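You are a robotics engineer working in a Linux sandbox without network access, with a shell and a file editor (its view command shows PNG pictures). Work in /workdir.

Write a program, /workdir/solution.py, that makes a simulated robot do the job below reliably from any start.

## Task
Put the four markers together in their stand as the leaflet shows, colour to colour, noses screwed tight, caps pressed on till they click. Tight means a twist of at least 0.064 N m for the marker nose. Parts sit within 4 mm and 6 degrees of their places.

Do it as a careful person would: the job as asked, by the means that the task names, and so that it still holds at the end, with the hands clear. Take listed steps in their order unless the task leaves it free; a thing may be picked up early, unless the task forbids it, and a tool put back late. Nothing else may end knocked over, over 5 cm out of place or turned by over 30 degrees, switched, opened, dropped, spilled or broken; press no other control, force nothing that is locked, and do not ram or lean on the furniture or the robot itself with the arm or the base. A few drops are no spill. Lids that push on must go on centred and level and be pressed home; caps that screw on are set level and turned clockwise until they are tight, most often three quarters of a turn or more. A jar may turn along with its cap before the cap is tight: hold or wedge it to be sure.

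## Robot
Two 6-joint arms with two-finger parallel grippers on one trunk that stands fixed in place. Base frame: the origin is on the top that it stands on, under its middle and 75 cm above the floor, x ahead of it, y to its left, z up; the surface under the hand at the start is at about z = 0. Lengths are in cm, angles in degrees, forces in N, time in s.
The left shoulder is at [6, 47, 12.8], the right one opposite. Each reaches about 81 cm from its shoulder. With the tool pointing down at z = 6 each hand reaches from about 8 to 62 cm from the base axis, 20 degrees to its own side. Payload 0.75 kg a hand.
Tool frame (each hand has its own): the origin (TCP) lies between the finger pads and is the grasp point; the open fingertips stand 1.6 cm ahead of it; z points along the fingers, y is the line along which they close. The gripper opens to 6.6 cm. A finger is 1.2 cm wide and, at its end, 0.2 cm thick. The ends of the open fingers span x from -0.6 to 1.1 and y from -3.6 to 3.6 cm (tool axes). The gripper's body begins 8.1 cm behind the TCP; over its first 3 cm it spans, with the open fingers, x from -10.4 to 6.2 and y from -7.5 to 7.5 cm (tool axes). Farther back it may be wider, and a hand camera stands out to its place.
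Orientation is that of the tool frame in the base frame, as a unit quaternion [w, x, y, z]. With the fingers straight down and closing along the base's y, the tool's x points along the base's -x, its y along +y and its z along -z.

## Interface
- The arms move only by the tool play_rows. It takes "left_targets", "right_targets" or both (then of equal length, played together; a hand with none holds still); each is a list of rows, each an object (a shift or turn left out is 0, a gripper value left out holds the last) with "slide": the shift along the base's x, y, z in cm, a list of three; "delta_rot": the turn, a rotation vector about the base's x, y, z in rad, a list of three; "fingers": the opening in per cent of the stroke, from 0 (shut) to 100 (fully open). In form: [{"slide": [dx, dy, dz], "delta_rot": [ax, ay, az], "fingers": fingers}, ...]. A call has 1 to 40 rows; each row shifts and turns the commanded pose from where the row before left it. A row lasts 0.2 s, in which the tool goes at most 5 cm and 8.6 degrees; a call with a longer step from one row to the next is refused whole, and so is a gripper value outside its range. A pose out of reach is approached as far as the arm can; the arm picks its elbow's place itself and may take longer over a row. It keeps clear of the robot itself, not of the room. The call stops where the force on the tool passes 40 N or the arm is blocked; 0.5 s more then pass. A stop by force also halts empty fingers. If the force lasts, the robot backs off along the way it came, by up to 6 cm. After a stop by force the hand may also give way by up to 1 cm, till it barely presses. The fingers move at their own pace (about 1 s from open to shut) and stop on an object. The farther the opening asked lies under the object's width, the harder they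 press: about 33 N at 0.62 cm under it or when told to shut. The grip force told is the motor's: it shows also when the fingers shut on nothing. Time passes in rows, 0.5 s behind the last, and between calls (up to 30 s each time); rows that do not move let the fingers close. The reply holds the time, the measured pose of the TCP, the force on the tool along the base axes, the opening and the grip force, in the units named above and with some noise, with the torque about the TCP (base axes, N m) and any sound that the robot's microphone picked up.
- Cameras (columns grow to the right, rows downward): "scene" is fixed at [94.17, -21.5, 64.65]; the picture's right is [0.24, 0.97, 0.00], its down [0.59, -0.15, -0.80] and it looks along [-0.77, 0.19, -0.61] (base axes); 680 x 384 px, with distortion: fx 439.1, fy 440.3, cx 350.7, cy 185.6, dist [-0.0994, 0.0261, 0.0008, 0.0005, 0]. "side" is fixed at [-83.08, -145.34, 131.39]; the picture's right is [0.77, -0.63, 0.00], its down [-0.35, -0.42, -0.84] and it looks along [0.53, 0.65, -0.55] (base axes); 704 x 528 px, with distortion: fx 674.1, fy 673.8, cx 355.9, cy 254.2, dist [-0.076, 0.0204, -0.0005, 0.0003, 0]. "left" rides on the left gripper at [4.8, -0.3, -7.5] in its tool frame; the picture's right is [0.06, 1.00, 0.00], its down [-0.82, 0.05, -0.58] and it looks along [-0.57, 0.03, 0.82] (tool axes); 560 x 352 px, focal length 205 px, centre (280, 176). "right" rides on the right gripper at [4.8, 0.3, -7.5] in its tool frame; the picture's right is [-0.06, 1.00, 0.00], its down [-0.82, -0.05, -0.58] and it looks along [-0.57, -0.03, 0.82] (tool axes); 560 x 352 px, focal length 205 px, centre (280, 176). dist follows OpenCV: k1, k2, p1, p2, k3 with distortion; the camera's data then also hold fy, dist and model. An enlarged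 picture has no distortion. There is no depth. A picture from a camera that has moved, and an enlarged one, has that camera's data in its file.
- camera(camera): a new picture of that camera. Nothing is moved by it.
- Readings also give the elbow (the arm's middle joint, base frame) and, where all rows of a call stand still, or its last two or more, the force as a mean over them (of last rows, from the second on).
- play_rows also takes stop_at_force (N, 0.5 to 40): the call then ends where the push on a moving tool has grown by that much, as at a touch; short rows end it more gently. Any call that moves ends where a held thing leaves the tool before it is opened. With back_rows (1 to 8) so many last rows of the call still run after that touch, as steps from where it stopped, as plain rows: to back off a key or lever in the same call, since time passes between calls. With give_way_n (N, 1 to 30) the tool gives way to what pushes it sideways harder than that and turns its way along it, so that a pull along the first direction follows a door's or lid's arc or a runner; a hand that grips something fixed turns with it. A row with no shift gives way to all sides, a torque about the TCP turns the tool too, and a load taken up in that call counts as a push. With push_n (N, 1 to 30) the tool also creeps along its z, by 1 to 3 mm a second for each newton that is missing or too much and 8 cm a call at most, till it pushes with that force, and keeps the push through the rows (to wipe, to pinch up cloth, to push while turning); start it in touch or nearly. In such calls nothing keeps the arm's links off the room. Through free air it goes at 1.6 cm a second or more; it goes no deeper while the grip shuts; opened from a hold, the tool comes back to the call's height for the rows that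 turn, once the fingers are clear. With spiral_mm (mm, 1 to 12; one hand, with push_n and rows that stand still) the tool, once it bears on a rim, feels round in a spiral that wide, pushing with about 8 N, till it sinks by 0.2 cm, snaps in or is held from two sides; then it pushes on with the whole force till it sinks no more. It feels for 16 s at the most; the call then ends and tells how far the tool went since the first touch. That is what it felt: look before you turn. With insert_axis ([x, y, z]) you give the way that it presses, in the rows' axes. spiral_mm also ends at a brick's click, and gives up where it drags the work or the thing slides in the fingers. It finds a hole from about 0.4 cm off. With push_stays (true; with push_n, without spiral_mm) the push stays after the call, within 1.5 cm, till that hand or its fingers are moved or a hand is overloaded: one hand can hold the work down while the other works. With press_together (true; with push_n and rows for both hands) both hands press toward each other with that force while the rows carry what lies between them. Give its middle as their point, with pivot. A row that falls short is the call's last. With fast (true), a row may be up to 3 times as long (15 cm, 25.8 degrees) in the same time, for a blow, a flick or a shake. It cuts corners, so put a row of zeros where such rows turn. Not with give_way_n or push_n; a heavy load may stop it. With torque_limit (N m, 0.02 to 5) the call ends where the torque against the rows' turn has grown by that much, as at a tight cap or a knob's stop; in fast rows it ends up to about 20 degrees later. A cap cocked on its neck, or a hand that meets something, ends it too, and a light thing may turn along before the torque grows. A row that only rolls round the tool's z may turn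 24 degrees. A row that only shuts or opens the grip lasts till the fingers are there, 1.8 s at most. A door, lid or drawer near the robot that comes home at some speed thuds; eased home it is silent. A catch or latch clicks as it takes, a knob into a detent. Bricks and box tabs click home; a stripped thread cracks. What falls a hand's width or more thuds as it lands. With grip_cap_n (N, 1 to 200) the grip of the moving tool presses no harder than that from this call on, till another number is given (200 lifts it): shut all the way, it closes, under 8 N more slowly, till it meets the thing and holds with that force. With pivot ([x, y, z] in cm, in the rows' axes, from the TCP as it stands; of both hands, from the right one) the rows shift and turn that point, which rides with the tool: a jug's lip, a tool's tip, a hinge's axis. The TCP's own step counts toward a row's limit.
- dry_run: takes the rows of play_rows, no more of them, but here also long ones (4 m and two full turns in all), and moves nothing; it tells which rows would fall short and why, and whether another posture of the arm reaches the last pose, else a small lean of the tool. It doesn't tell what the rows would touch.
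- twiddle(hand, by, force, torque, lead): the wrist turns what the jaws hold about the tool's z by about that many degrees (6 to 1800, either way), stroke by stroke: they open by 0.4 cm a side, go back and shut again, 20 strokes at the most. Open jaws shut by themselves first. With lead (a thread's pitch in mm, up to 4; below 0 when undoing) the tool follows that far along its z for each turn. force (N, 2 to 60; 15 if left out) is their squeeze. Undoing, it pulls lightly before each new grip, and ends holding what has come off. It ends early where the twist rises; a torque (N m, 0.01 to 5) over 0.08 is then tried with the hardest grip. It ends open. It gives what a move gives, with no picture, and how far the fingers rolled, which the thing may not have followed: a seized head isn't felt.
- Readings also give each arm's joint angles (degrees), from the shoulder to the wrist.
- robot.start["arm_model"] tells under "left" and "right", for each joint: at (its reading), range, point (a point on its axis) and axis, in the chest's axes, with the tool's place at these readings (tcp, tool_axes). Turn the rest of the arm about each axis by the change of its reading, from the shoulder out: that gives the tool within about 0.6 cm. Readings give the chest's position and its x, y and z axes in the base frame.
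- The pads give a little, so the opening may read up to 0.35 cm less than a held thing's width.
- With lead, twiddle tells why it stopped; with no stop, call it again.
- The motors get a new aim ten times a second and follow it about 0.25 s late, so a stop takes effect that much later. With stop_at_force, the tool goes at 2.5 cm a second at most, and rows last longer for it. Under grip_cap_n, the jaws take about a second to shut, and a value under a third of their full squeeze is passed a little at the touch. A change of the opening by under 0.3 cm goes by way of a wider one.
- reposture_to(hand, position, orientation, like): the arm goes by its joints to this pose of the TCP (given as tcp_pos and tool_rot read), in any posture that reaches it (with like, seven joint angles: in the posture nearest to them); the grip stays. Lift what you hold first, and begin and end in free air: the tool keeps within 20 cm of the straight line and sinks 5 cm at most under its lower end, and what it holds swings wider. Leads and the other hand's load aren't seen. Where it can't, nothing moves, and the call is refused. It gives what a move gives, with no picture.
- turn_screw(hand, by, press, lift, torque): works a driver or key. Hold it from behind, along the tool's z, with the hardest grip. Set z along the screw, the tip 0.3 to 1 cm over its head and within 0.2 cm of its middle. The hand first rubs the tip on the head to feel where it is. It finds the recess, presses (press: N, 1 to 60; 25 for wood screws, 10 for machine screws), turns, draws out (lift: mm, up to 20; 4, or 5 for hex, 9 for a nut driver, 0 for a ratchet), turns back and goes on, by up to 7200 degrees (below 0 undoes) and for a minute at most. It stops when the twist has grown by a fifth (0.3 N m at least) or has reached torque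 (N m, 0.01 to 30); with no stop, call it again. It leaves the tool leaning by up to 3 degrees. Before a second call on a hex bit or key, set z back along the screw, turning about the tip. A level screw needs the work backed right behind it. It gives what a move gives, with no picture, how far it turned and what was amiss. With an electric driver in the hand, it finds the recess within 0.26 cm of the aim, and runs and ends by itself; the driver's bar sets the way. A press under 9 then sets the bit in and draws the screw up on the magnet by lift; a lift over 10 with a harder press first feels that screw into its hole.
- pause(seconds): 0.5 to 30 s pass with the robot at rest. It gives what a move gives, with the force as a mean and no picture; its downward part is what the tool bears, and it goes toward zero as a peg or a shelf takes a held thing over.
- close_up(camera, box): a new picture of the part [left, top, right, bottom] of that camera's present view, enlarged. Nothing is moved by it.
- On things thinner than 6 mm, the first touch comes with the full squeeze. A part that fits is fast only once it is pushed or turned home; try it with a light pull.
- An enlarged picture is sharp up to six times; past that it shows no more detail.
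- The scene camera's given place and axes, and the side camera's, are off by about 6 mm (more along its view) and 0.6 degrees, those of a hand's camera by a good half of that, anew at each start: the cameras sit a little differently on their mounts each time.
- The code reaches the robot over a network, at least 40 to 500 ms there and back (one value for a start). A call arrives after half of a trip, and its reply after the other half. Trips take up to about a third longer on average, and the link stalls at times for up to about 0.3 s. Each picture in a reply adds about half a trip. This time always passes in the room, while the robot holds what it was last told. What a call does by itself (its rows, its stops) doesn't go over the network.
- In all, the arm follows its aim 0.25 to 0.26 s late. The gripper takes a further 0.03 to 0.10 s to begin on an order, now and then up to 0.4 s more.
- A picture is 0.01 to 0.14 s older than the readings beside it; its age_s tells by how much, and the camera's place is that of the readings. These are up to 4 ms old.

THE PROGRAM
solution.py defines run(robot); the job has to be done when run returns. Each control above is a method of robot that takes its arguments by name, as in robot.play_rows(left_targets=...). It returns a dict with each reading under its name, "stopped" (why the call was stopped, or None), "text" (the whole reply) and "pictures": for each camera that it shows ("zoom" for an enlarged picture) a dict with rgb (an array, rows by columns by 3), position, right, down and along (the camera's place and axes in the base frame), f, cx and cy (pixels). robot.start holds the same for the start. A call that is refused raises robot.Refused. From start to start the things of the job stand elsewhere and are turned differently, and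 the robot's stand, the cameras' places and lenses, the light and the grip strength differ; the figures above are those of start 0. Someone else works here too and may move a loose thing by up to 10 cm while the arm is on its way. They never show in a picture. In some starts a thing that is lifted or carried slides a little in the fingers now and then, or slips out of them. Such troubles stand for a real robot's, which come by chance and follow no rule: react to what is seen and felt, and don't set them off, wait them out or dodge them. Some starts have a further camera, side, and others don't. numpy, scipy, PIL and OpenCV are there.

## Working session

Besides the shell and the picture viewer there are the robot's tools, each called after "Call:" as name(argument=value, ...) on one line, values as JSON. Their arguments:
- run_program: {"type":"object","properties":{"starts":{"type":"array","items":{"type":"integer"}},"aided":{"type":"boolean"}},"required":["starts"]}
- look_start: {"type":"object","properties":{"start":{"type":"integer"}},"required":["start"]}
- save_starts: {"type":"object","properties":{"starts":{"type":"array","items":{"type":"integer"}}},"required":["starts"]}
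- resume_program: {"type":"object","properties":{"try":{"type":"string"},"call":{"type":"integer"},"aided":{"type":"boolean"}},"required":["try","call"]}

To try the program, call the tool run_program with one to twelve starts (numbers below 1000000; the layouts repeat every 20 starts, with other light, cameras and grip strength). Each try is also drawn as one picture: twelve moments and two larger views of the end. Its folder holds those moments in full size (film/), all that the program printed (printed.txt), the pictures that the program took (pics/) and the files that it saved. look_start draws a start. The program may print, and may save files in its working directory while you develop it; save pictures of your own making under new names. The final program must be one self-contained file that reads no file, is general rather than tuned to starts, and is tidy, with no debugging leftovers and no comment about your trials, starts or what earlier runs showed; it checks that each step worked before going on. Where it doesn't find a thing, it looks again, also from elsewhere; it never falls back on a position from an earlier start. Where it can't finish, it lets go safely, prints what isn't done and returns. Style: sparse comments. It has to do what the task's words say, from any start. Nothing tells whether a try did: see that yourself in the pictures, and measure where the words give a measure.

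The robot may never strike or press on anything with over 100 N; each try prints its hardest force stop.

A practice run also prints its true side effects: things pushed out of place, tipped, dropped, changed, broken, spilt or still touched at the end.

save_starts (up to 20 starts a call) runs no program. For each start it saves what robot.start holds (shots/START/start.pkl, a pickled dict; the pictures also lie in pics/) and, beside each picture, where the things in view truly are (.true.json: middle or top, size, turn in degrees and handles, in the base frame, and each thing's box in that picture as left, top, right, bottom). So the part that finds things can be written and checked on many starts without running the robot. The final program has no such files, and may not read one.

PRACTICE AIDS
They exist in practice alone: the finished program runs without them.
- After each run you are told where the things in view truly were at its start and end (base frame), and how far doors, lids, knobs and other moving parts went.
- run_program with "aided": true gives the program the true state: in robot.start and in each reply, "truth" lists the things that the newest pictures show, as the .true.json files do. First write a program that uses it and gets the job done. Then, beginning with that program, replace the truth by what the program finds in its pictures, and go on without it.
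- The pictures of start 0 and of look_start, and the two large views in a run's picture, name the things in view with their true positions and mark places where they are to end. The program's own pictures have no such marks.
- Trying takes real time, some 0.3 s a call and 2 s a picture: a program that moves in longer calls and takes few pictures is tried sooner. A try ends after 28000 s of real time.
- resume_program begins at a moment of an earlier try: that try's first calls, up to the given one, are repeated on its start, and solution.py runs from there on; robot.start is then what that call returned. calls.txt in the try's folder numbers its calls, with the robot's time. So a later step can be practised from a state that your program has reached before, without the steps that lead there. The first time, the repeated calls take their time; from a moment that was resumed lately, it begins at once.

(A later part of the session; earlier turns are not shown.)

```bash
cd /workdir; cat src/a_geom.py src/b_arm.py
```

```text
"""Assembles four markers in their stand: barrels, cartridges, noses, caps."""
import numpy as np
import cv2
from scipy.ndimage import map_coordinates

DEG = np.pi / 180
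UP = np.array([0.0, 0.0, 1.0])
SIDES = ("left", "right")


class Trouble(Exception):
    """A step did not work out."""


# ---------------------------------------------------------------- geometry

def norm(v):
    return float(np.linalg.norm(v))


def unit(v):
    v = np.asarray(v, float)
    return v / np.maximum(np.linalg.norm(v, axis=-1, keepdims=True), 1e-12)


def rot(v):
    return cv2.Rodrigues(np.asarray(v, float))[0]


def rotvec(R):
    v = np.array([R[2, 1] - R[1, 2], R[0, 2] - R[2, 0], R[1, 0] - R[0, 1]]) / 2
    s, c = norm(v), (np.trace(R) - 1) / 2
    if s < 1e-6:
        return v if c > 0 else cv2.Rodrigues(R)[0].ravel()
    return v * np.arctan2(s, c) / s


def rot_y(a):
    c, s = np.cos(a), np.sin(a)
    return np.array([[c, 0, s], [0, 1, 0], [-s, 0, c]])


def rot_z(a):
    c, s = np.cos(a), np.sin(a)
    return np.array([[c, -s, 0], [s, c, 0], [0, 0, 1]])


def wrap(a):
    return (a + np.pi) % (2 * np.pi) - np.pi


def heading(v):
    return float(np.arctan2(v[1], v[0]))


def level(a):
    return np.array([np.cos(a), np.sin(a), 0.0])


def angle(a, b):
    return float(np.arctan2(norm(np.cross(a, b)), np.dot(a, b)))


def turn_to(a, b):
    """The shortest rotation that takes direction a to direction b."""
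    return rot(unit(np.cross(a, b)) * angle(a, b))


def across(axis):
    u = unit(np.cross(axis, [0, 1, 0] if abs(axis[1]) < 0.8 else [1, 0, 0]))
    return u, np.cross(axis, u)


def attitude(yaw, lean=0.0):
    """Tool pointing down, with its fingers swung by lean toward the heading yaw."""
    return rot_z(yaw) @ rot_y(np.pi - lean)


def orthonormal(M):
    u, _, v = np.linalg.svd(M)
    return u @ v


class Chain:
    """Kinematics of one arm: turret, shoulder, elbow and a spherical wrist."""
    JOINTS = [0, 1, 3, 4, 5, 6]

    def __init__(self, start, side):
        model = start["arm_model"][side]
        point = np.array(model["point"])
        self.sign = model["axis"][0][2]
        self.base = point[1] + np.round(start["chest position"], 1)
        upper = point[3] - point[1]
        self.upper = norm(upper)
        self.crank = np.arctan2(upper[:2] @ level(self.sign * model["at"][0] * DEG)[:2], upper[2]) - model["at"][1] * DEG
        self.fore = round(norm(point[5] - point[3]), 1)
        self.hand = round(norm(np.array(model["tcp"]) - point[5]), 1)
        self.limits = np.array(model["range"])[self.JOINTS] * DEG

    def links(self, q):
        """Elbow, wrist and TCP, with the axes of forearm and tool."""
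        s = self.sign
        turret = rot_z(s * q[0])
        elbow = self.base + turret @ rot_y(q[1] + self.crank)[:, 2] * self.upper
        fore = turret @ rot_y(q[1] + q[2]) @ rot_z(s * q[3])
        wrist = elbow + fore[:, 2] * self.fore
        R = fore @ rot_y(q[4]) @ rot_z(s * q[5])
        return elbow, wrist, wrist + R[:, 2] * self.hand, fore, R

    def forward(self, q):
        _, _, p, _, R = self.links(q)
        return p, R

    def jacobian(self, q):
        elbow, wrist, p, fore, R = self.links(q)
        s = self.sign
        hinge = rot_z(s * q[0])[:, 1]
        axes = np.array([s * UP, hinge, hinge, s * fore[:, 2], fore[:, 1], s * R[:, 2]])
        at = np.array([self.base, self.base, elbow, wrist, wrist, wrist])
        return np.vstack([np.cross(axes, p - at).T, axes.T])

    def inverse(self, p, R, near=None):
        s = self.sign
        w = p - R[:, 2] * self.hand - self.base
        r, d = norm(w[:2]), norm(w)
        bend = (d * d - self.upper ** 2 - self.fore ** 2) / (2 * self.upper * self.fore)
        if abs(bend) >= 1:
            return None
        bend = np.arccos(bend)
        slope = np.arctan2(r, w[2]) - np.arctan2(self.fore * np.sin(bend), self.upper + self.fore * np.cos(bend))
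        q1, q2, q3 = s * heading(w), slope - self.crank, bend + self.crank
        M = (rot_z(s * q1) @ rot_y(q2 + q3)).T @ R
        a, b = np.arctan2(M[1, 2], M[0, 2]), np.arctan2(np.hypot(M[0, 2], M[1, 2]), M[2, 2])
        if b < 1e-5:
            a = 0.0 if near is None else s * near[3]
        if abs(wrap(a - (0.0 if near is None else s * near[3]))) > np.pi / 2:
            a, b = wrap(a + np.pi), -b
        N = (rot_z(a) @ rot_y(b)).T @ M
        return np.array([q1, q2, q3, s * a, b, s * np.arctan2(N[1, 0], N[0, 0])])

    def loads(self, q):
        """Lever of the hand's weight about each joint, in half metres."""
        J = self.jacobian(q)
        back = -12 * self.forward(q)[1][:, 2]
        return -(J[2] + J[3] * back[1] - J[4] * back[0]) / 50


# ---------------------------------------------------------------- arms

class Arm:
    """One arm. Poses are true ones: readings corrected by the calibration."""

    def __init__(self, robot, side):
        self.robot, self.side = robot, side
        self.chain = Chain(robot.start, side)
        self.cal = np.zeros(18)                 # joint offsets, camera mount, sag
        self.read(robot.start)
        self.cmd = self.q.copy()                # joint command, as far as it is known
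        self.way = np.zeros(6)                  # the side on which each joint's friction was last taken up
        self.opening = 6.6
        self.stopped = None
        self.mount = None

    def read(self, reply):
        self.reply = reply
        q = np.array(reply[self.side + "_joint angles"])[Chain.JOINTS] * DEG
        J = self.chain.jacobian(q)[:3]
        miss = np.array(reply[self.side + "_tcp_pos"]) - self.chain.forward(q)[0]
        self.q = q + J.T @ np.linalg.solve(J @ J.T + 400 * np.eye(3), miss)
        self.width = reply[self.side + "_width"]
        self.force = np.array(reply[self.side + "_force"])

    def error(self, q, cal=None):
        cal = self.cal if cal is None else cal
        return cal[:6] + cal[12:] * self.chain.loads(q)

    def pose(self, q=None, cal=None):
        q = self.q if q is None else q
        return self.chain.forward(q + self.error(q, cal))

    def camera_pose(self, q, cal=None):
        cal = self.cal if cal is None else cal
        p, R = self.pose(q, cal)
        return p + R @ (self.mount[0] + cal[6:9]), R @ rot(cal[9:12]) @ self.mount[1]

    def solve(self, p, R, near=None, margin=3.0):
        """Joint readings at which the tool truly has this pose, or None."""
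        q = self.chain.inverse(np.asarray(p, float), R, near)
        if q is None:
            return None
        q = q - self.error(q)
        low, high = self.chain.limits.T
        if np.any(q < low + margin * DEG) or np.any(q > high - margin * DEG) or q[2] < self.chain.crank + 3 * margin * DEG:
            return None
        return q

    def radial(self, p):
        return heading(np.asarray(p)[:2] - self.chain.base[:2])

    def reach(self, p):
        return norm(np.asarray(p)[:2] - self.chain.base[:2])

    def band(self, q):
        """Half the width of each joint's dead band."""
        return np.array([0.1, 0.25 + 0.6 * abs(self.chain.loads(q)[1]), 0.5, 0.15, 0.3, 0.1]) * DEG

    def lead(self, q, way):
        """How far the command has to stand ahead of the joints."""
        return way * self.band(q) - np.array([0, 0.6 * self.chain.loads(q)[1], 0, 0, 0, 0]) * DEG

    def rows(self, path, pace=4.0, swing=7.5, bias=0.0):
        """Rows through the joint readings in path; also the command and friction state they leave."""
        rows, cmd, way, last = [], self.cmd, self.way, self.q
        for q in path:
            way = np.where(np.abs(q - last) > 0.01 * DEG, np.sign(q - last), way)
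            goal = q + self.lead(q, way) + bias
            a, b = self.chain.forward(last), self.chain.forward(q)
            n = int(max(norm(b[0] - a[0]) / pace, norm(rotvec(b[1] @ a[1].T)) / (swing * DEG),
                        np.abs(q - last).max() / (1.5 * swing * DEG)) + 0.999) or 1
            while True:
                aims = [cmd] + [goal + (last - q) * (1 - k / n) for k in range(1, n + 1)]
                poses = [self.chain.forward(c) for c in aims]
                steps = [(b[0] - a[0], rotvec(b[1] @ a[1].T)) for a, b in zip(poses, poses[1:])]
                if all(norm(s) < 4.9 and norm(w) < 8.4 * DEG for s, w in steps[1:]):
                    break
                n += 1
            for s, w in steps:
                m = int(max(norm(s) / 4.9, norm(w) / (8.4 * DEG))) + 1
                rows += [{"slide": (s / m).tolist(), "delta_rot": (w / m).tolist()} for _ in range(m)]
            cmd, last = goal, q
        return rows, cmd, way

    def play(self, rows, **options):
        """Plays rows; False if they were cut short."""
        for i in range(0, len(rows), 40):
            reply = self.robot.play_rows(**{self.side + "_targets": rows[i:i + 40]}, **options)
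            self.read(reply)
            self.stopped = reply["stopped"] or ("out of reach" if "out of reach" in reply["text"] else None)
            if self.stopped:
                return False
        return True

    def resync(self):
        self.way = np.zeros(6)
        self.cmd = self.q + self.lead(self.q, self.way)

    def follow(self, path, pace=4.0, swing=7.5, free=True, rest=0, fingers=None, bias=0.0, **options):
        """Moves through joint readings. In free air the miss at the end corrects the command's estimate."""
        before = self.q
        rows, cmd, way = self.rows(path, pace, swing, bias)
        if fingers is not None:
            self.opening = fingers
            rows[0]["fingers"] = 100 * fingers / 6.6
        if not self.play(rows + [{} for _ in range(rest)], **options):
            self.resync()
            return False
        self.cmd, self.way = cmd, way
        if free:
            swept = np.abs(np.diff([before] + list(path), axis=0)).sum(0) > 0.5 * DEG
            slack = self.cmd - self.q - self.lead(self.q, 0)
            band = self.band(self.q)
            self.cmd = self.q + self.lead(self.q, 0) + np.where(swept, way * band, np.clip(slack, -band, band))
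        return True

    def line(self, p, R=None, start=None, step=2.0):
        """Joint readings along a straight line to the pose, or None."""
        q = self.q if start is None else start
        p0, R0 = self.pose(q)
        w = np.zeros(3) if R is None else rotvec(R @ R0.T)
        n = int(max(norm(p - p0) / step, norm(w) / (7 * DEG))) + 1
        path = []
        for k in range(1, n + 1):
            nxt = self.solve(p0 + (p - p0) * k / n, rot(w * k / n) @ R0, q, margin=1.5)
            if nxt is None or np.abs(nxt - q).max() > 40 * DEG:
                return None
            q = nxt
            path.append(q)
        return path

    def slide(self, p, R=None, pace=2.0, **options):
        path = self.line(np.asarray(p, float), R, step=pace)
        if path is None:
            raise Trouble("the %s arm cannot reach that pose" % self.side)
        return self.follow(path, pace, **options)

    def settle(self, p, R, tolerance=0.04, tip=np.zeros(3), onward=-UP, tries=4):
        """Comes to the pose with the friction taken up for a stroke along onward."""
        goal = self.solve(p, R, self.q, margin=1.5)
        if goal is None:
            raise Trouble("the %s arm cannot reach that pose" % self.side)
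        rate = np.linalg.lstsq(self.chain.jacobian(goal + self.error(goal)), np.r_[onward, 0, 0, 0], rcond=1e-3)[0]
        rate = np.clip(rate, -3 * DEG, 3 * DEG)
        run_up = np.where(rate < -0.02 * DEG, -1, 1) * np.maximum(0.8 * np.abs(rate), 0.6 * DEG)
        for _ in range(tries):
            if not self.follow([goal - run_up, goal - run_up, goal - 0.4 * run_up, goal], pace=2.0, rest=1):
                raise Trouble("the %s arm was stopped: %s" % (self.side, self.stopped))
            at, axes = self.pose()
            miss = at + axes @ tip - p - R @ tip
            if norm(np.cross(miss, onward)) < tolerance and abs(miss @ onward) < 3 * tolerance:
                break
        return miss

    def grip(self, opening, **options):
        self.opening = opening
        self.play([{"fingers": float(np.clip(100 * opening / 6.6, 0, 100))}], **options)
        return self.width
```

```bash
cd /workdir; cat src/c_view.py src/d_fit.py src/e_part.py
```

```text
# ---------------------------------------------------------------- pictures

class View:
    """A picture with its camera's pose and lens."""

    def __init__(self, picture, arm=None):
        self.rgb = picture["rgb"]
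        self.img = cv2.GaussianBlur(self.rgb.astype(np.float32), (0, 0), 0.6)
        self.size = np.array(self.rgb.shape[1::-1])
        self.f = np.array([picture["f"], picture.get("fy", picture["f"])], float)
        self.centre = np.array([picture["cx"], picture["cy"]]) - 0.5
        self.dist = np.array(picture["dist"], float) if picture.get("dist") is not None else None
        self.C = np.array(picture["position"], float)
        self.R = orthonormal(np.array([picture["right"], picture["down"], picture["along"]], float).T)
        self.arm = arm
        if arm is not None:
            self.width = arm.width
            R = self.R @ arm.mount[1].T
            q = arm.q.copy()
            for _ in range(2):
                p0, R0 = arm.chain.forward(q)
                weight = np.array([1, 1, 1, 60, 60, 60.0])
                J = arm.chain.jacobian(q) * weight[:, None]
                miss = np.r_[self.C - arm.mount[2] - R @ arm.mount[0] - p0, rotvec(R @ R0.T)] * weight
                q = q + np.linalg.solve(J.T @ J + np.eye(6), J.T @ miss)
            self.q = q
            self.update()

    def update(self):
        self.C, self.R = self.arm.camera_pose(self.q)
        self.tool = self.arm.pose(self.q)

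    def project(self, X, shift=None):
        C, R = self.C, self.R
        if shift is not None:
            C, R = C + shift[:3], rot(shift[3:]) @ R
        Y = (np.asarray(X) - C) @ R
        u = Y[..., :2] / np.maximum(Y[..., 2:], 0.3)
        if self.dist is not None:
            k1, k2, p1, p2, k3 = self.dist
            x, y = u[..., 0], u[..., 1]
            r = np.minimum(x * x + y * y, 1.5)
            g = 1 + r * (k1 + r * (k2 + r * k3))
            u = np.stack([x * g + 2 * p1 * x * y + p2 * (r + 2 * x * x), y * g + p1 * (r + 2 * y * y) + 2 * p2 * x * y], -1)
        return u * self.f + self.centre

    def rays(self, uv):
        u = (np.asarray(uv, float) - self.centre) / self.f
        if self.dist is not None:
            u = cv2.undistortPoints(u.reshape(-1, 1, 2), np.eye(3), self.dist).reshape(u.shape)
        return unit(np.concatenate([u, np.ones_like(u[..., :1])], -1) @ self.R.T)

    def on_plane(self, uv, z):
        d = self.rays(uv)
        return self.C + d * (z - self.C[2]) / np.minimum(d[..., 2:], -1e-3)

    def inside(self, uv, margin=2):
        return np.all((uv >= margin) & (uv <= self.size - 1 - margin), -1)

    def sample(self, uv, img=None):
        img = self.img if img is None else img
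        flat = np.asarray(uv, np.float32).reshape(-1, 2)
        pad = np.zeros((-len(flat) % 1024, 2), np.float32)
        out = cv2.remap(img, np.vstack([flat, pad]).reshape(-1, 1024, 2), None, cv2.INTER_LINEAR, borderMode=cv2.BORDER_REPLICATE)
        return out.reshape((-1,) + img.shape[2:])[:len(flat)].reshape(uv.shape[:-1] + img.shape[2:])


def find_mount(arm):
    """The hand camera's nominal place and axes in the tool frame, and the constant shift of its reported place."""
    start = arm.robot.start
    view = View(start["pictures"][arm.side])
    R = orthonormal(np.array(start["arm_model"][arm.side]["tool_axes"]).T)
    place = np.array([4.8, 0.29 * arm.chain.sign, -7.48])
    arm.mount = place, R.T @ view.R, view.C - np.array(start[arm.side + "_tcp_pos"]) - R @ place


# ---------------------------------------------------------------- fitting outlines to pictures

def stiffness(shift, turn, frame=np.eye(3)):
    """Information matrix of a pose from its spreads (cm, degrees) along the axes of frame."""
    W = np.zeros((6, 6))
    W[:3, :3] = frame @ np.diag(np.broadcast_to(shift, 3) ** -2.0) @ frame.T
    W[3:, 3:] = frame @ np.diag((np.broadcast_to(turn, 3) * DEG) ** -2.0) @ frame.T
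    return W


class Stand:
    TOP, PITCH, ASIDE, RING, HALF = 3.7, 6.6, 0.6, 2.16, (13.5, 4.0)

    def __init__(self, xy, yaw):
        self.o, self.R = np.array([xy[0], xy[1], self.TOP]), rot_z(yaw)

    def socket(self, i):
        return self.o + self.R @ [(i - 1.5) * self.PITCH, self.ASIDE, 0]

    def circle(self, i, r, n=24):
        a = np.arange(n) * 2 * np.pi / n
        return self.socket(i) + r * np.c_[np.cos(a), np.sin(a), 0 * a] @ self.R.T

    def outline(self, view):
        """Edge points, their tangents, outward directions and the expected step in brightness outward."""
        P, N, step = [], [], []
        for i in range(4):
            ring = self.circle(i, self.RING, 40)
            P.append(ring)
            N.append(unit(ring - self.socket(i)))
            step.append(np.ones(40))
        for k, n in ((0, 16), (1, 50)):
            for s in (-1, 1):
                along = np.linspace(-0.95, 0.95, n)[:, None] * self.HALF[1 - k] * self.R[:, 1 - k]
                P.append(self.o + s * self.HALF[k] * self.R[:, k] + along)
                N.append(np.tile(s * self.R[:, k], (n, 1)))
                step.append(np.zeros(n))
        P, N = np.vstack(P), np.vstack(N)
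        return P, np.cross(self.R[:, 2], N), N, np.concatenate(step)

    def hides(self, view, P):
        return np.zeros(len(P), bool)


def finger_mask(view, uv):
    if view.arm is None:
        return np.zeros(len(uv), bool)
    d = view.rays(uv) @ view.tool[1]
    eye = (view.C - view.tool[0]) @ view.tool[1]
    hit = np.zeros(len(uv), bool)
    for x in (-0.6, 0.0, 0.6, 1.2, 2.0):
        t = (x - eye[0]) / np.minimum(d[:, 0], -1e-3)
        y, z = eye[1] + t * d[:, 1], eye[2] + t * d[:, 2]
        back = 1.75 - z
        inner = np.abs(y) - view.width / 2
        hit |= (back > 0) & (abs(x) < 0.7 + 0.25 * back) & (inner > -0.15) & (inner < 0.5 + 0.9 * back)
    return hit


def find_edges(view, uv, normal, step, reach):
    """Offsets along the normals to the likeliest edges, their strengths and the sign of their step in brightness."""
    s = np.arange(-reach - 1.5, reach + 1.6, 0.5)
    side = normal[:, ::-1] * [1, -1]
    line = uv[:, None] + s[None, :, None] * normal[:, None]
    v = sum(view.sample(line + k * side[:, None]) for k in (-1, 0, 1)) / 3
    d = v[:, 2:] - v[:, :-2]
    grey = d.mean(-1)
    g = np.sqrt(grey ** 2 + 3 * ((d - grey[..., None]) ** 2).mean(-1))
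    dark = v.min(-1)
    wrong = step[:, None] * (dark[:, 2:] - dark[:, :-2]) < 0
    s = s[1:-1]
    peak = np.zeros(g.shape, bool)
    peak[:, 1:-1] = (g[:, 1:-1] >= g[:, :-2]) & (g[:, 1:-1] >= g[:, 2:])
    score = np.sqrt(g) * np.exp(-0.5 * (s / (0.8 * reach)) ** 2) * peak * ~wrong
    i, j = np.arange(len(uv)), np.clip(score.argmax(1), 1, len(s) - 2)
    a, b, c = g[i, j - 1], g[i, j], g[i, j + 1]
    offset = s[j] + np.clip(0.25 * (a - c) / np.minimum(a - 2 * b + c, -1e-6), -0.25, 0.25)
    return offset, np.where(score[i, j] > 0, b, 0), np.sign(grey[i, j])


def refine(views, bodies, reaches=(5, 3.5, 2.5, 2, 2), others=()):
    """Fits bodies and cameras, each given as (thing, stiffness or None to hold it), to the edges in the views.

    Returns the share of each body's outline that was matched, its count of points and the information matrix."""
    things = [(b, W, "o") for b, W in bodies] + [(v, W, "C") for v, W in views]
    n = 6 * len(things) + len(views)
    prior = np.eye(n) * 1e12
    for k, (_, W, _) in enumerate(things):
        if W is not None:
            prior[6 * k:6 * k + 6, 6 * k:6 * k + 6] = W
    prior[-len(views):, -len(views):] = np.eye(len(views)) / 0.2 ** 2
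    moved = np.zeros(n)
    screens = [b for b, _ in bodies] + list(others)
    for reach in reaches:
        A, y, strength, owner = [np.zeros((0, n))], [np.zeros(0)], [np.zeros(0)], [np.zeros(0, int)]
        for j, (view, _) in enumerate(views):
            for k, (body, _) in enumerate(bodies):
                P, T, N, step = body.outline(view)
                uv = view.project(P)
                keep = view.inside(uv, 3) & ((P - view.C) @ view.R[:, 2] > 1)
                P, T, N, step, uv = P[keep], T[keep], N[keep], step[keep], uv[keep]
                keep = ~finger_mask(view, uv)
                for screen in screens:
                    keep &= ~screen.hides(view, P) if screen is not body else True
                if not keep.any():
                    continue
                P, T, N, step, uv = P[keep], T[keep], N[keep], step[keep], uv[keep]
                D = np.stack([view.project(P + 1e-3 * e) - uv for e in np.eye(3)], -1) / 1e-3
                normal = unit(np.einsum("nij,nj->ni", D, T))[:, ::-1] * [1, -1]
                normal *= np.where(np.einsum("ni,nij,nj->n", normal, D, N) < 0, -1, 1)[:, None]
                offset, g, sign = find_edges(view, uv, normal, step, reach)
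                G = np.einsum("ni,nij->nj", normal, D)
                J = np.zeros((len(P), n))
                c = 6 * (len(bodies) + j)
                J[:, 6 * k:6 * k + 6] = np.hstack([G, np.cross(P - body.o, G)])
                J[:, c:c + 6] = -np.hstack([G, np.cross(P - view.C, G)])
                J[:, j - len(views)] = sign
                A.append(J)
                y.append(offset - sign * moved[j - len(views)])
                strength.append(g)
                owner.append(np.full(len(P), k))
        A, y, strength, owner = np.vstack(A), np.concatenate(y), np.concatenate(strength), np.concatenate(owner)
        trust = np.clip(strength / 6 - 0.2, 0, 1) / (0.25 * reach) ** 2
        x = np.zeros(n)
        for scale in (0.6, 0.4, 0.25, 0.2, 0.2):
            w = trust / (1 + ((y - A @ x) / (scale * reach)) ** 2) ** 2
            H = A.T @ (A * w[:, None])
            x = np.linalg.solve(H + prior, A.T @ (w * y) - prior @ moved)
        moved += x
        for k, (thing, W, name) in enumerate(things):
            if W is not None:
                setattr(thing, name, getattr(thing, name) + x[6 * k:6 * k + 3])
                thing.R = rot(x[6 * k + 3:6 * k + 6]) @ thing.R
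    good = (np.abs(y - A @ x) < 0.4 * reaches[-1]) & (strength > 2.5)
    counts = [int((owner == k).sum()) for k in range(len(bodies))]
    return [good[owner == k].sum() / max(c, 1) for k, c in enumerate(counts)], counts, H


def ring_contrast(view, stand, shifts):
    """For each shift of the camera: how much darker the rings are than the top around them."""
    inner = np.vstack([stand.circle(i, 1.8, 16) for i in range(4)])
    outer = np.vstack([stand.circle(i, 2.65, 16) for i in range(4)])
    uv = np.array([view.project(np.array([inner, outer]), s) for s in shifts])
    dark = view.sample(uv, view.img.min(-1))
    a, b = dark[:, 0], dark[:, 1]
    seen = view.inside(uv).all(1) & (a > 0.3 * np.percentile(a, 75))
    return (np.clip((b - a) / (a + b + 20), -0.2, 0.2) * view.inside(uv).all(1) * (seen | (a < b))).sum(1)


def sight_stand(view, stand, spread, others=()):
    """Finds the camera's pose against the stand; returns it with its information matrix, or None."""
    kept = view.C, view.R
    grid = np.arange(-spread, spread + 0.1, 1.0) * DEG
    turns = np.arange(-spread, spread + 0.1, 2.0) * DEG / 2
    shifts = np.array([[0, 0, 0, x, y, z] for x in grid for y in grid for z in turns])
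    view.R = rot(shifts[np.argmax(ring_contrast(view, stand, shifts) - 3 * np.linalg.norm(shifts, axis=1)), 3:]) @ view.R
    zoom = view.f[0] / 205 if view.arm else 1
    share, count, H = refine([(view, stiffness(1.5, 4))], [(stand, None)], (6 * zoom, 5 * zoom, 4, 3, 2, 2, 2), others)
    found = view.C - stand.o, view.R
    view.C, view.R = kept
    if share[0] < 0.6 or share[0] * count[0] < 100:
        return None
    H = H[6:, 6:]
    H = H[:6, :6] - np.outer(H[:6, 6], H[:6, 6]) / (H[6, 6] + 25)
    cover = np.linalg.inv(H + stiffness(3, 8)) + np.diag([0.015] * 3 + [0.04 * DEG] * 3) ** 2
    root = np.linalg.inv(np.linalg.cholesky(cover))
    return view, stand.R.T @ found[0], stand.R.T @ found[1], root


def calibrate(arms, stand, sightings):
    """Joint offsets, camera mounts and the stand's pose that best explain the sightings of the stand."""
    spread = np.r_[np.array([2, 2, 2, 4, 3, 2]) * DEG, [0.3] * 3, [0.35 * DEG] * 3, np.array([0.01, 0.4, 0.4, 0.4, 0.6, 0.01]) * DEG]
    spread = np.r_[spread, spread, 3, 3, 5 * DEG]
    centre = np.r_[np.zeros(36), stand.o[:2], heading(stand.R[:, 0])]
    x = np.r_[arms["left"].cal, arms["right"].cal, centre[36:]]

    def misses(x, sighting):
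        view, C, R, root = sighting
        k = 18 * SIDES.index(view.arm.side)
        at, axes = view.arm.camera_pose(view.q, x[k:k + 18])
        turn = rot_z(x[38])
        return root @ np.r_[turn @ C + [x[36], x[37], stand.TOP] - at, rotvec(turn @ R @ axes.T)]

    for scale in (1e3, 30, 10, 4, 4):
        H, b = np.diag(spread ** -2.0), (centre - x) / spread ** 2
        for sighting in sightings:
            r = misses(x, sighting)
            J = np.zeros((6, 39))
            k = 18 * SIDES.index(sighting[0].arm.side)
            for i in list(range(k, k + 18)) + [36, 37, 38]:
                J[:, i] = (misses(x + 1e-5 * np.eye(39)[i], sighting) - r) / 1e-5
            w = 1 / (1 + (norm(r) / scale) ** 2)
            H, b = H + w * J.T @ J, b - w * J.T @ r
        x = x + np.linalg.solve(H, b)
    arms["left"].cal, arms["right"].cal = x[:18], x[18:36]
    stand.o, stand.R = np.array([x[36], x[37], stand.TOP]), rot_z(x[38])
    return [norm(misses(x, sighting)) for sighting in sightings]


# ---------------------------------------------------------------- parts

# Outer profiles as (height, radius) from the foot up; circles seen as edges as (height, radius, radius of the wall
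# that it lies on or 0 for a rim); stretches of the profile that carry the part's colour.
SHAPES = {
    "barrel": dict(profile=[(0, 1.05), (0.05, 1.11), (8.45, 1.11), (8.5, 0.95), (9.5, 0.95)],
                   circles=[(0, 1.07), (0.95, 1.11), (3.9, 1.11), (7.7, 1.11), (9.5, 0.9), (9.5, 0.72)],
                   colour=[(0.1, 0.85), (4.0, 7.6)], white=[(1.1, 3.8), (7.8, 9.5)]),
    "cartridge": dict(profile=[(0, 0.58), (0.04, 0.62), (10.3, 0.62), (10.6, 0.42)],
                      circles=[(0, 0.6), (9.5, 0.62), (10.6, 0.42)],
                      colour=[(0.1, 9.4)], white=[(9.6, 10.6)]),
    "nose": dict(profile=[(0, 1.27), (2.45, 1.27), (2.5, 0.85), (3.7, 0.85), (5.0, 0.42), (5.02, 0.3), (5.5, 0.28), (6.0, 0.1)],
                 circles=[(0, 1.27), (2.45, 1.27)], colour=[(0.1, 5.8)], white=[]),
    "cap": dict(profile=[(0, 1.15), (3.85, 1.15), (4.0, 1.0)],
                circles=[(0, 1.15), (3.92, 1.09)], colour=[(0.1, 4.0)], white=[]),
}


class Part:
    """A solid of revolution with its foot at o and its axis along the third column of R."""

    def __init__(self, kind, colour, foot, axis=UP):
        self.kind, self.colour = kind, colour
        self.shape = SHAPES[kind]
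        self.h, self.r = np.array(self.shape["profile"]).T
        self.length, self.radius = self.h[-1], self.r.max()
        self.o, self.R = np.array(foot, float), turn_to(UP, unit(axis))
        self.sunk = []

    @property
    def axis(self):
        return self.R[:, 2]

    def at(self, h):
        return self.o + np.multiply.outer(h, self.axis)

    def blocks(self, eye, P, grow):
        """Whether the solid, grown by grow, lies between the eye and each point."""
        a, d = (P - self.o) @ self.R, unit(eye - P) @ self.R
        flat = np.maximum((d[:, :2] ** 2).sum(1), 1e-6)
        nearest = -(a[:, :2] * d[:, :2]).sum(1) / flat
        half = np.sqrt(np.maximum((self.radius + grow) ** 2 - ((a[:, :2] + nearest[:, None] * d[:, :2]) ** 2).sum(1), 0) / flat)
        rate = np.where(np.abs(d[:, 2]) < 1e-4, 1e-4, d[:, 2])
        ends = np.sort([(-grow - a[:, 2]) / rate, (self.length + grow - a[:, 2]) / rate], 0)
        t0 = np.maximum(np.maximum(nearest - half, ends[0]), 0)
        t1 = np.minimum(np.minimum(nearest + half, ends[1]), np.linalg.norm(eye - P, axis=1))
        X = a[:, None] + (t0[:, None] + (t1 - t0)[:, None] * np.linspace(0.03, 0.97, 9))[..., None] * d[:, None]
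        within = np.linalg.norm(X[..., :2], axis=-1) < np.interp(X[..., 2], self.h, self.r) + grow
        return (t1 > t0) & within.any(1)

    def hides(self, view, P):
        return self.blocks(view.C, P, 0.06)

    def outline(self, view, gap=0.16):
        eye = (view.C - self.o) @ self.R
        far, toward = norm(eye[:2]), heading(eye)
        P, T, N = [], [], []
        for h0, r0, h1, r1 in zip(self.h, self.r, self.h[1:], self.r[1:]):
            slope = (r1 - r0) / (h1 - h0)
            c = (r0 + slope * (eye[2] - h0)) / max(far, 1e-6)
            if h1 - h0 < 0.25 or abs(c) >= 0.98:
                continue
            t = np.linspace(0, 1, int((h1 - h0) / gap) + 3)[1:-1, None]
            for a in toward + np.arccos(c) * np.array([-1, 1]):
                P.append((r0 + t * (r1 - r0)) * level(a) + (h0 + t * (h1 - h0)) * UP)
                T.append(np.tile(unit(slope * level(a) + UP), (len(t), 1)))
                N.append(np.tile(level(a), (len(t), 1)))
        for h, r in self.shape["circles"]:
            n = int(2 * np.pi * r / gap)
            a = toward + np.arange(n) * 2 * np.pi / n
            out = np.c_[np.cos(a), np.sin(a), 0 * a]
            P.append(r * out + h * UP)
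            T.append(np.cross(UP, out))
            N.append(out)
        P, T, N = np.vstack(P), np.vstack(T), np.vstack(N)
        keep = np.ones(len(P), bool)
        for h0, h1 in self.sunk:
            keep &= (P[:, 2] < h0) | (P[:, 2] > h1)
        P, T, N = self.o + P[keep] @ self.R.T, T[keep] @ self.R.T, N[keep] @ self.R.T
        keep = ~self.blocks(view.C, P, -0.03)
        return P[keep], T[keep], N[keep], np.zeros(keep.sum())
```

```bash
cd /workdir; cat exp/common.py exp/e1.py tmp/dev.py tmp/show.py tmp/mont.py tmp/truths.py
```

```text
import pickle
np.set_printoptions(precision=2,suppress=True,linewidth=190)
class X:
    def __init__(s,robot):
        s.robot=robot;s.A={k:Arm(robot,k) for k in SIDES};s.L,s.R=s.A['left'],s.A['right'];s.log=[]
        for a in s.A.values(): find_mount(a)
        s.truth=robot.start.get('truth')
    def go(s,a,p,yaw,lean=0,**kw):
        q=a.solve(np.array(p,float),attitude(yaw*DEG,lean*DEG),None)
        assert q is not None,(a.side,p,yaw,lean)
        if not a.follow([q],**kw): print('STOP',a.stopped)
    def pic(s,a,tag,at=None,zoom=1):
        if zoom==1: r=s.robot.camera(camera=a.side);p=r['pictures'][a.side]
        else:
            C,R=a.camera_pose(a.q);Y=(np.array(at)-C)@R;u=Y[:2]/Y[2]*205.3+[280,176]
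            h=np.array([280,176])/zoom;u=np.clip(u,h,np.array([560,352])-h)
            r=s.robot.close_up(camera=a.side,box=[int(v) for v in np.r_[u-h,u+h]]);p=r['pictures']['zoom']
        v=View(p,a);s.truth=r.get('truth');s.log.append(dict(tag=tag,pic=p,side=a.side,cal=a.cal.copy(),reply={k:b.reply for k,b in s.A.items()},cals={k:b.cal.copy() for k,b in s.A.items()},truth=s.truth))
        return v
    def near(s,name,xy):
        T=[t for t in s.truth if t['name']==name];t=min(T,key=lambda t:norm(np.array(t['centre'][:2])-xy[:2]))
        return {k:t[k] for k in('centre','yaw','tilt')}
    def calib(s):
        t=[t for t in s.truth if t['name']=='marker stand'][0];s.st=st=Stand(t['centre'],t['yaw']*DEG);V=[]
        s.go(s.L,[22,34,28],-40);s.go(s.R,[22,-34,28],40)
        for a in (s.L,s.R):
            rad=a.radial(st.o)
            for dy,r,z in((-70,-7,19),(0,-9,17),(70,-7,19),(20,-14,26)):
                p=st.o+level(rad)*min(r,44-a.reach(st.o))-level(rad+dy*DEG)*2;p[2]=z
                s.go(a,p,rad/DEG+dy,0,rest=1);V.append(s.pic(a,'cal'))
            s.go(a,[22,-34*a.chain.sign,28],40*a.chain.sign)
        for spread in(8,1):
            S=[sight_stand(v,st,spread) for v in V];S=[x for x in S if x]
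            r=calibrate(s.A,st,S)
            for v in V:v.update()
        print('cal',np.round(r,1),st.o,t['centre'])
        s.shift=st.o-[*t['centre'][:2],3.7]
    def tell(s,a,tag):
        r=a.reply;extra=[l for l in r['text'].split('\n') if not l.startswith(('left_','right_','chest','clock','left joints','right joints'))]
        print(tag,a.pose()[0],'F',a.force,'w',a.width,r[a.side+'_gripper_force'],'T',r[a.side+'_ft_torque'],extra)
    def save(s): pickle.dump((s.robot.start,s.log,getattr(s,'st',None) and (s.st.o,s.st.R)),open('log.pkl','wb'))
def run(robot):
    x=X(robot)
    try: go(x)
    finally: x.save()
def go(x):
    x.calib();L,R,st=x.L,x.R,x.st
    hole=st.socket(0);print('hole',hole,st.socket(3))
    hole=st.socket(0) if st.socket(0)[1]>st.socket(3)[1] else st.socket(3)
    for name,xy,zg,zfoot,op in(('barrel',(36.9,29),8.6,.8,3.6),('cart',(31.1,22),10.8,.8,3.0)):
        p=np.array([*xy,0])+x.shift
        x.go(L,p+[0,0,19],0,fingers=op);x.pic(L,name+' above')
        print('settle',L.settle(p+[0,0,14],attitude(0)))
        x.pic(L,name+' hover',p+[0,0,10],2)
        L.slide(p+[0,0,zg],pace=1);x.tell(L,'down')
        L.grip(0,grip_cap_n=15);x.tell(L,'grip');z=L.pose()[0][2]-zfoot
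        L.slide(p+[0,0,23],pace=2);x.tell(L,'up')
        x.go(L,[26,8,21],-55);x.pic(L,name+' held');c=L.pose()[0]
        x.go(R,c+[-7,-9,-2],52,50);x.pic(R,name+' side',c+[0,0,1.2-z/2],2);x.pic(R,name+' side top',c,5);x.pic(R,name+' side foot',c-[0,0,z],5)
        x.go(R,[20,-15,24],50,20)
        top=3.7 if name=='barrel' else 10.3
        x.go(L,[*hole[:2],top+z+2.5],-55);
        print('settle',L.settle(np.array([*hole[:2],top+z+1]),attitude(-55*DEG)))
        x.pic(L,name+' over',hole,1.6);x.pic(R,name+' over',[*hole[:2],top],6)
        for k in range(5 if name=='barrel' else 7):
            L.slide(np.array([*hole[:2],top+z+1-(k+1)*(0.9 if name=='barrel' else 1.4)]),attitude(-55*DEG),pace=.5,free=False);x.tell(L,'in')
        x.pic(R,name+' in',[*hole[:2],8],3)
        L.grip(op);L.slide(L.pose()[0]+[0,0,6]);x.pic(L,name+' done',[*hole[:2],10],2)
        print(x.near('marker barrel',hole),x.near('ink cartridge',hole))
        x.go(L,[*hole[:2],22],-55)
    x.go(R,[20,-15,24],50,0)
    for name,xy,zg in(('nose',(19.5,8.6),2.2),):
        p=np.array([*xy,0])+x.shift
        x.go(L,p+[0,0,22],-130,fingers=4.5)
        print('settle',L.settle(p+[0,0,9],attitude(-130*DEG)))
        x.pic(L,name+' hover',p+[0,0,3],2)
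        L.slide(p+[0,0,zg],pace=1);x.tell(L,'down')
        L.grip(0,grip_cap_n=15);x.tell(L,'grip');z=L.pose()[0][2]
        L.slide(p+[0,0,20],pace=2);x.tell(L,'up')
        x.go(L,[26,8,21],-55);x.pic(L,name+' held');c=L.pose()[0]
        x.go(R,c+[-7,-9,-2],52,60);x.pic(R,name+' side',c,3)
        x.go(R,[20,-15,24],50,20)
        top=10.2
        x.go(L,[*hole[:2],top+z+4.5],-55);x.pic(L,name+' over',[*hole[:2],12],1.6)
        print('settle',L.settle(np.array([*hole[:2],top+z+2]),attitude(-55*DEG)))
        x.pic(L,name+' over',[*hole[:2],12],1.6)
        for k in range(6):
            L.slide(np.array([*hole[:2],top+z+2-(k+1)*.6]),attitude(-55*DEG),pace=.5,free=False);x.tell(L,'in')
        x.pic(R,name+' in',[*hole[:2],10],5);print(x.near('marker barrel',hole),x.near('marker nose',hole))
import pickle,types,glob,sys,time,json
sys.path.insert(0,'/workdir/tmp')
from mont import mont
for f in sorted(glob.glob('/workdir/src/[a-y]_*.py')): exec(compile(open(f).read(),f,'exec'))
np.set_printoptions(precision=2,suppress=True,linewidth=190)
def draw(view,bodies,scale=1,col=(0,255,255),gain=1.0):
    im=cv2.resize(np.clip(view.rgb[...,::-1]*gain,0,255).astype(np.uint8),None,fx=scale,fy=scale,interpolation=cv2.INTER_CUBIC)
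    for b in bodies:
        P=b.outline(view)[0];uv=view.project(P);ok=view.inside(uv);P,uv=P[ok],uv[ok]
        if not len(P): continue
        fm=finger_mask(view,uv)
        for o in bodies:
            if o is not b: fm|=o.hides(view,P)
        for u,m in zip(uv,fm): cv2.circle(im,tuple(int(x) for x in ((u+.5)*scale-.5).round()),1,(255,0,255) if m else col,-1)
    return im
def load(run):
    start,log,st=pickle.load(open(f'/workdir/runs/{run}/log.pkl','rb'));rb=types.SimpleNamespace(start=start)
    A={s:Arm(rb,s) for s in SIDES}
    for a in A.values(): find_mount(a)
    stand=None
    if st: stand=Stand(st[0],0);stand.o,stand.R=st
    def view(i):
        e=log[i]
        for k,a in A.items(): a.cal=e['cals'][k];a.read(e['reply'][k])
        return View(e['pic'],A.get(e['side']))
    return A,stand,view,log
import sys,pickle;sys.path.insert(0,'tmp')
from mont import *
s,log,st=pickle.load(open(sys.argv[1]+'/log.pkl','rb'))
E=[(i,e) for i,e in enumerate(log) if e['tag']!='cal']
if len(sys.argv)>2: E=[(i,e) for i,e in E if eval(sys.argv[2])]
mont([np.clip(e['pic']['rgb'][...,::-1]*1.4,0,255).astype(np.uint8) for i,e in E],4 if len(E)>9 else 3,0.85 if len(E)>9 else 1,'tmp/m1.png',labels=[f"{i} {e['side']} {e['tag']}" for i,e in E])
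import sys,cv2,numpy as np
def mont(files,cols,scale=1.0,out='tmp/m.png',crop=None,labels=None):
    ims=[]
    for i,f in enumerate(files):
        im=cv2.imread(f) if isinstance(f,str) else f
        if crop: im=im[crop[1]:crop[3],crop[0]:crop[2]]
        if scale!=1: im=cv2.resize(im,None,fx=scale,fy=scale,interpolation=cv2.INTER_AREA if scale<1 else cv2.INTER_CUBIC)
        im=im.copy()
        t=labels[i] if labels else (f[-28:] if isinstance(f,str) else str(i))
        cv2.putText(im,t,(4,14),0,0.45,(0,255,255),1)
        ims.append(im)
    h=max(i.shape[0] for i in ims);w=max(i.shape[1] for i in ims)
    rows=(len(ims)+cols-1)//cols
    M=np.zeros((rows*h,cols*w,3),np.uint8)
    for i,im in enumerate(ims): M[i//cols*h:i//cols*h+im.shape[0],i%cols*w:i%cols*w+im.shape[1]]=im
    cv2.imwrite(out,M)
import json,glob,pickle
for s in range(20):
    seen={}
    for f in glob.glob(f'shots/{s}/pics/*.true.json'):
        for t in json.load(open(f))['things']:
            seen[(t['name'],tuple(t['centre']))]=t
    d=pickle.load(open(f'shots/{s}/start.pkl','rb'))
    print('== start',s,d['left_tcp_pos'],d['right_tcp_pos'],'scene',d['pictures']['scene']['position'],list(d['pictures']), 'sh',d['arm_model']['left']['point'][1],d['chest position'])
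    for n in sorted(set(k[0] for k in seen)):
        L=[t for k,t in sorted(seen.items()) if k[0]==n]
        print('  ',n,' '.join(f"{t['centre']}"+(f"y{t['yaw']:.0f}" if 'stand' in n or t['tilt'] or 'barrel' in n else '')+(f"T{t['tilt']}" if t['tilt'] else '') for t in L))
```

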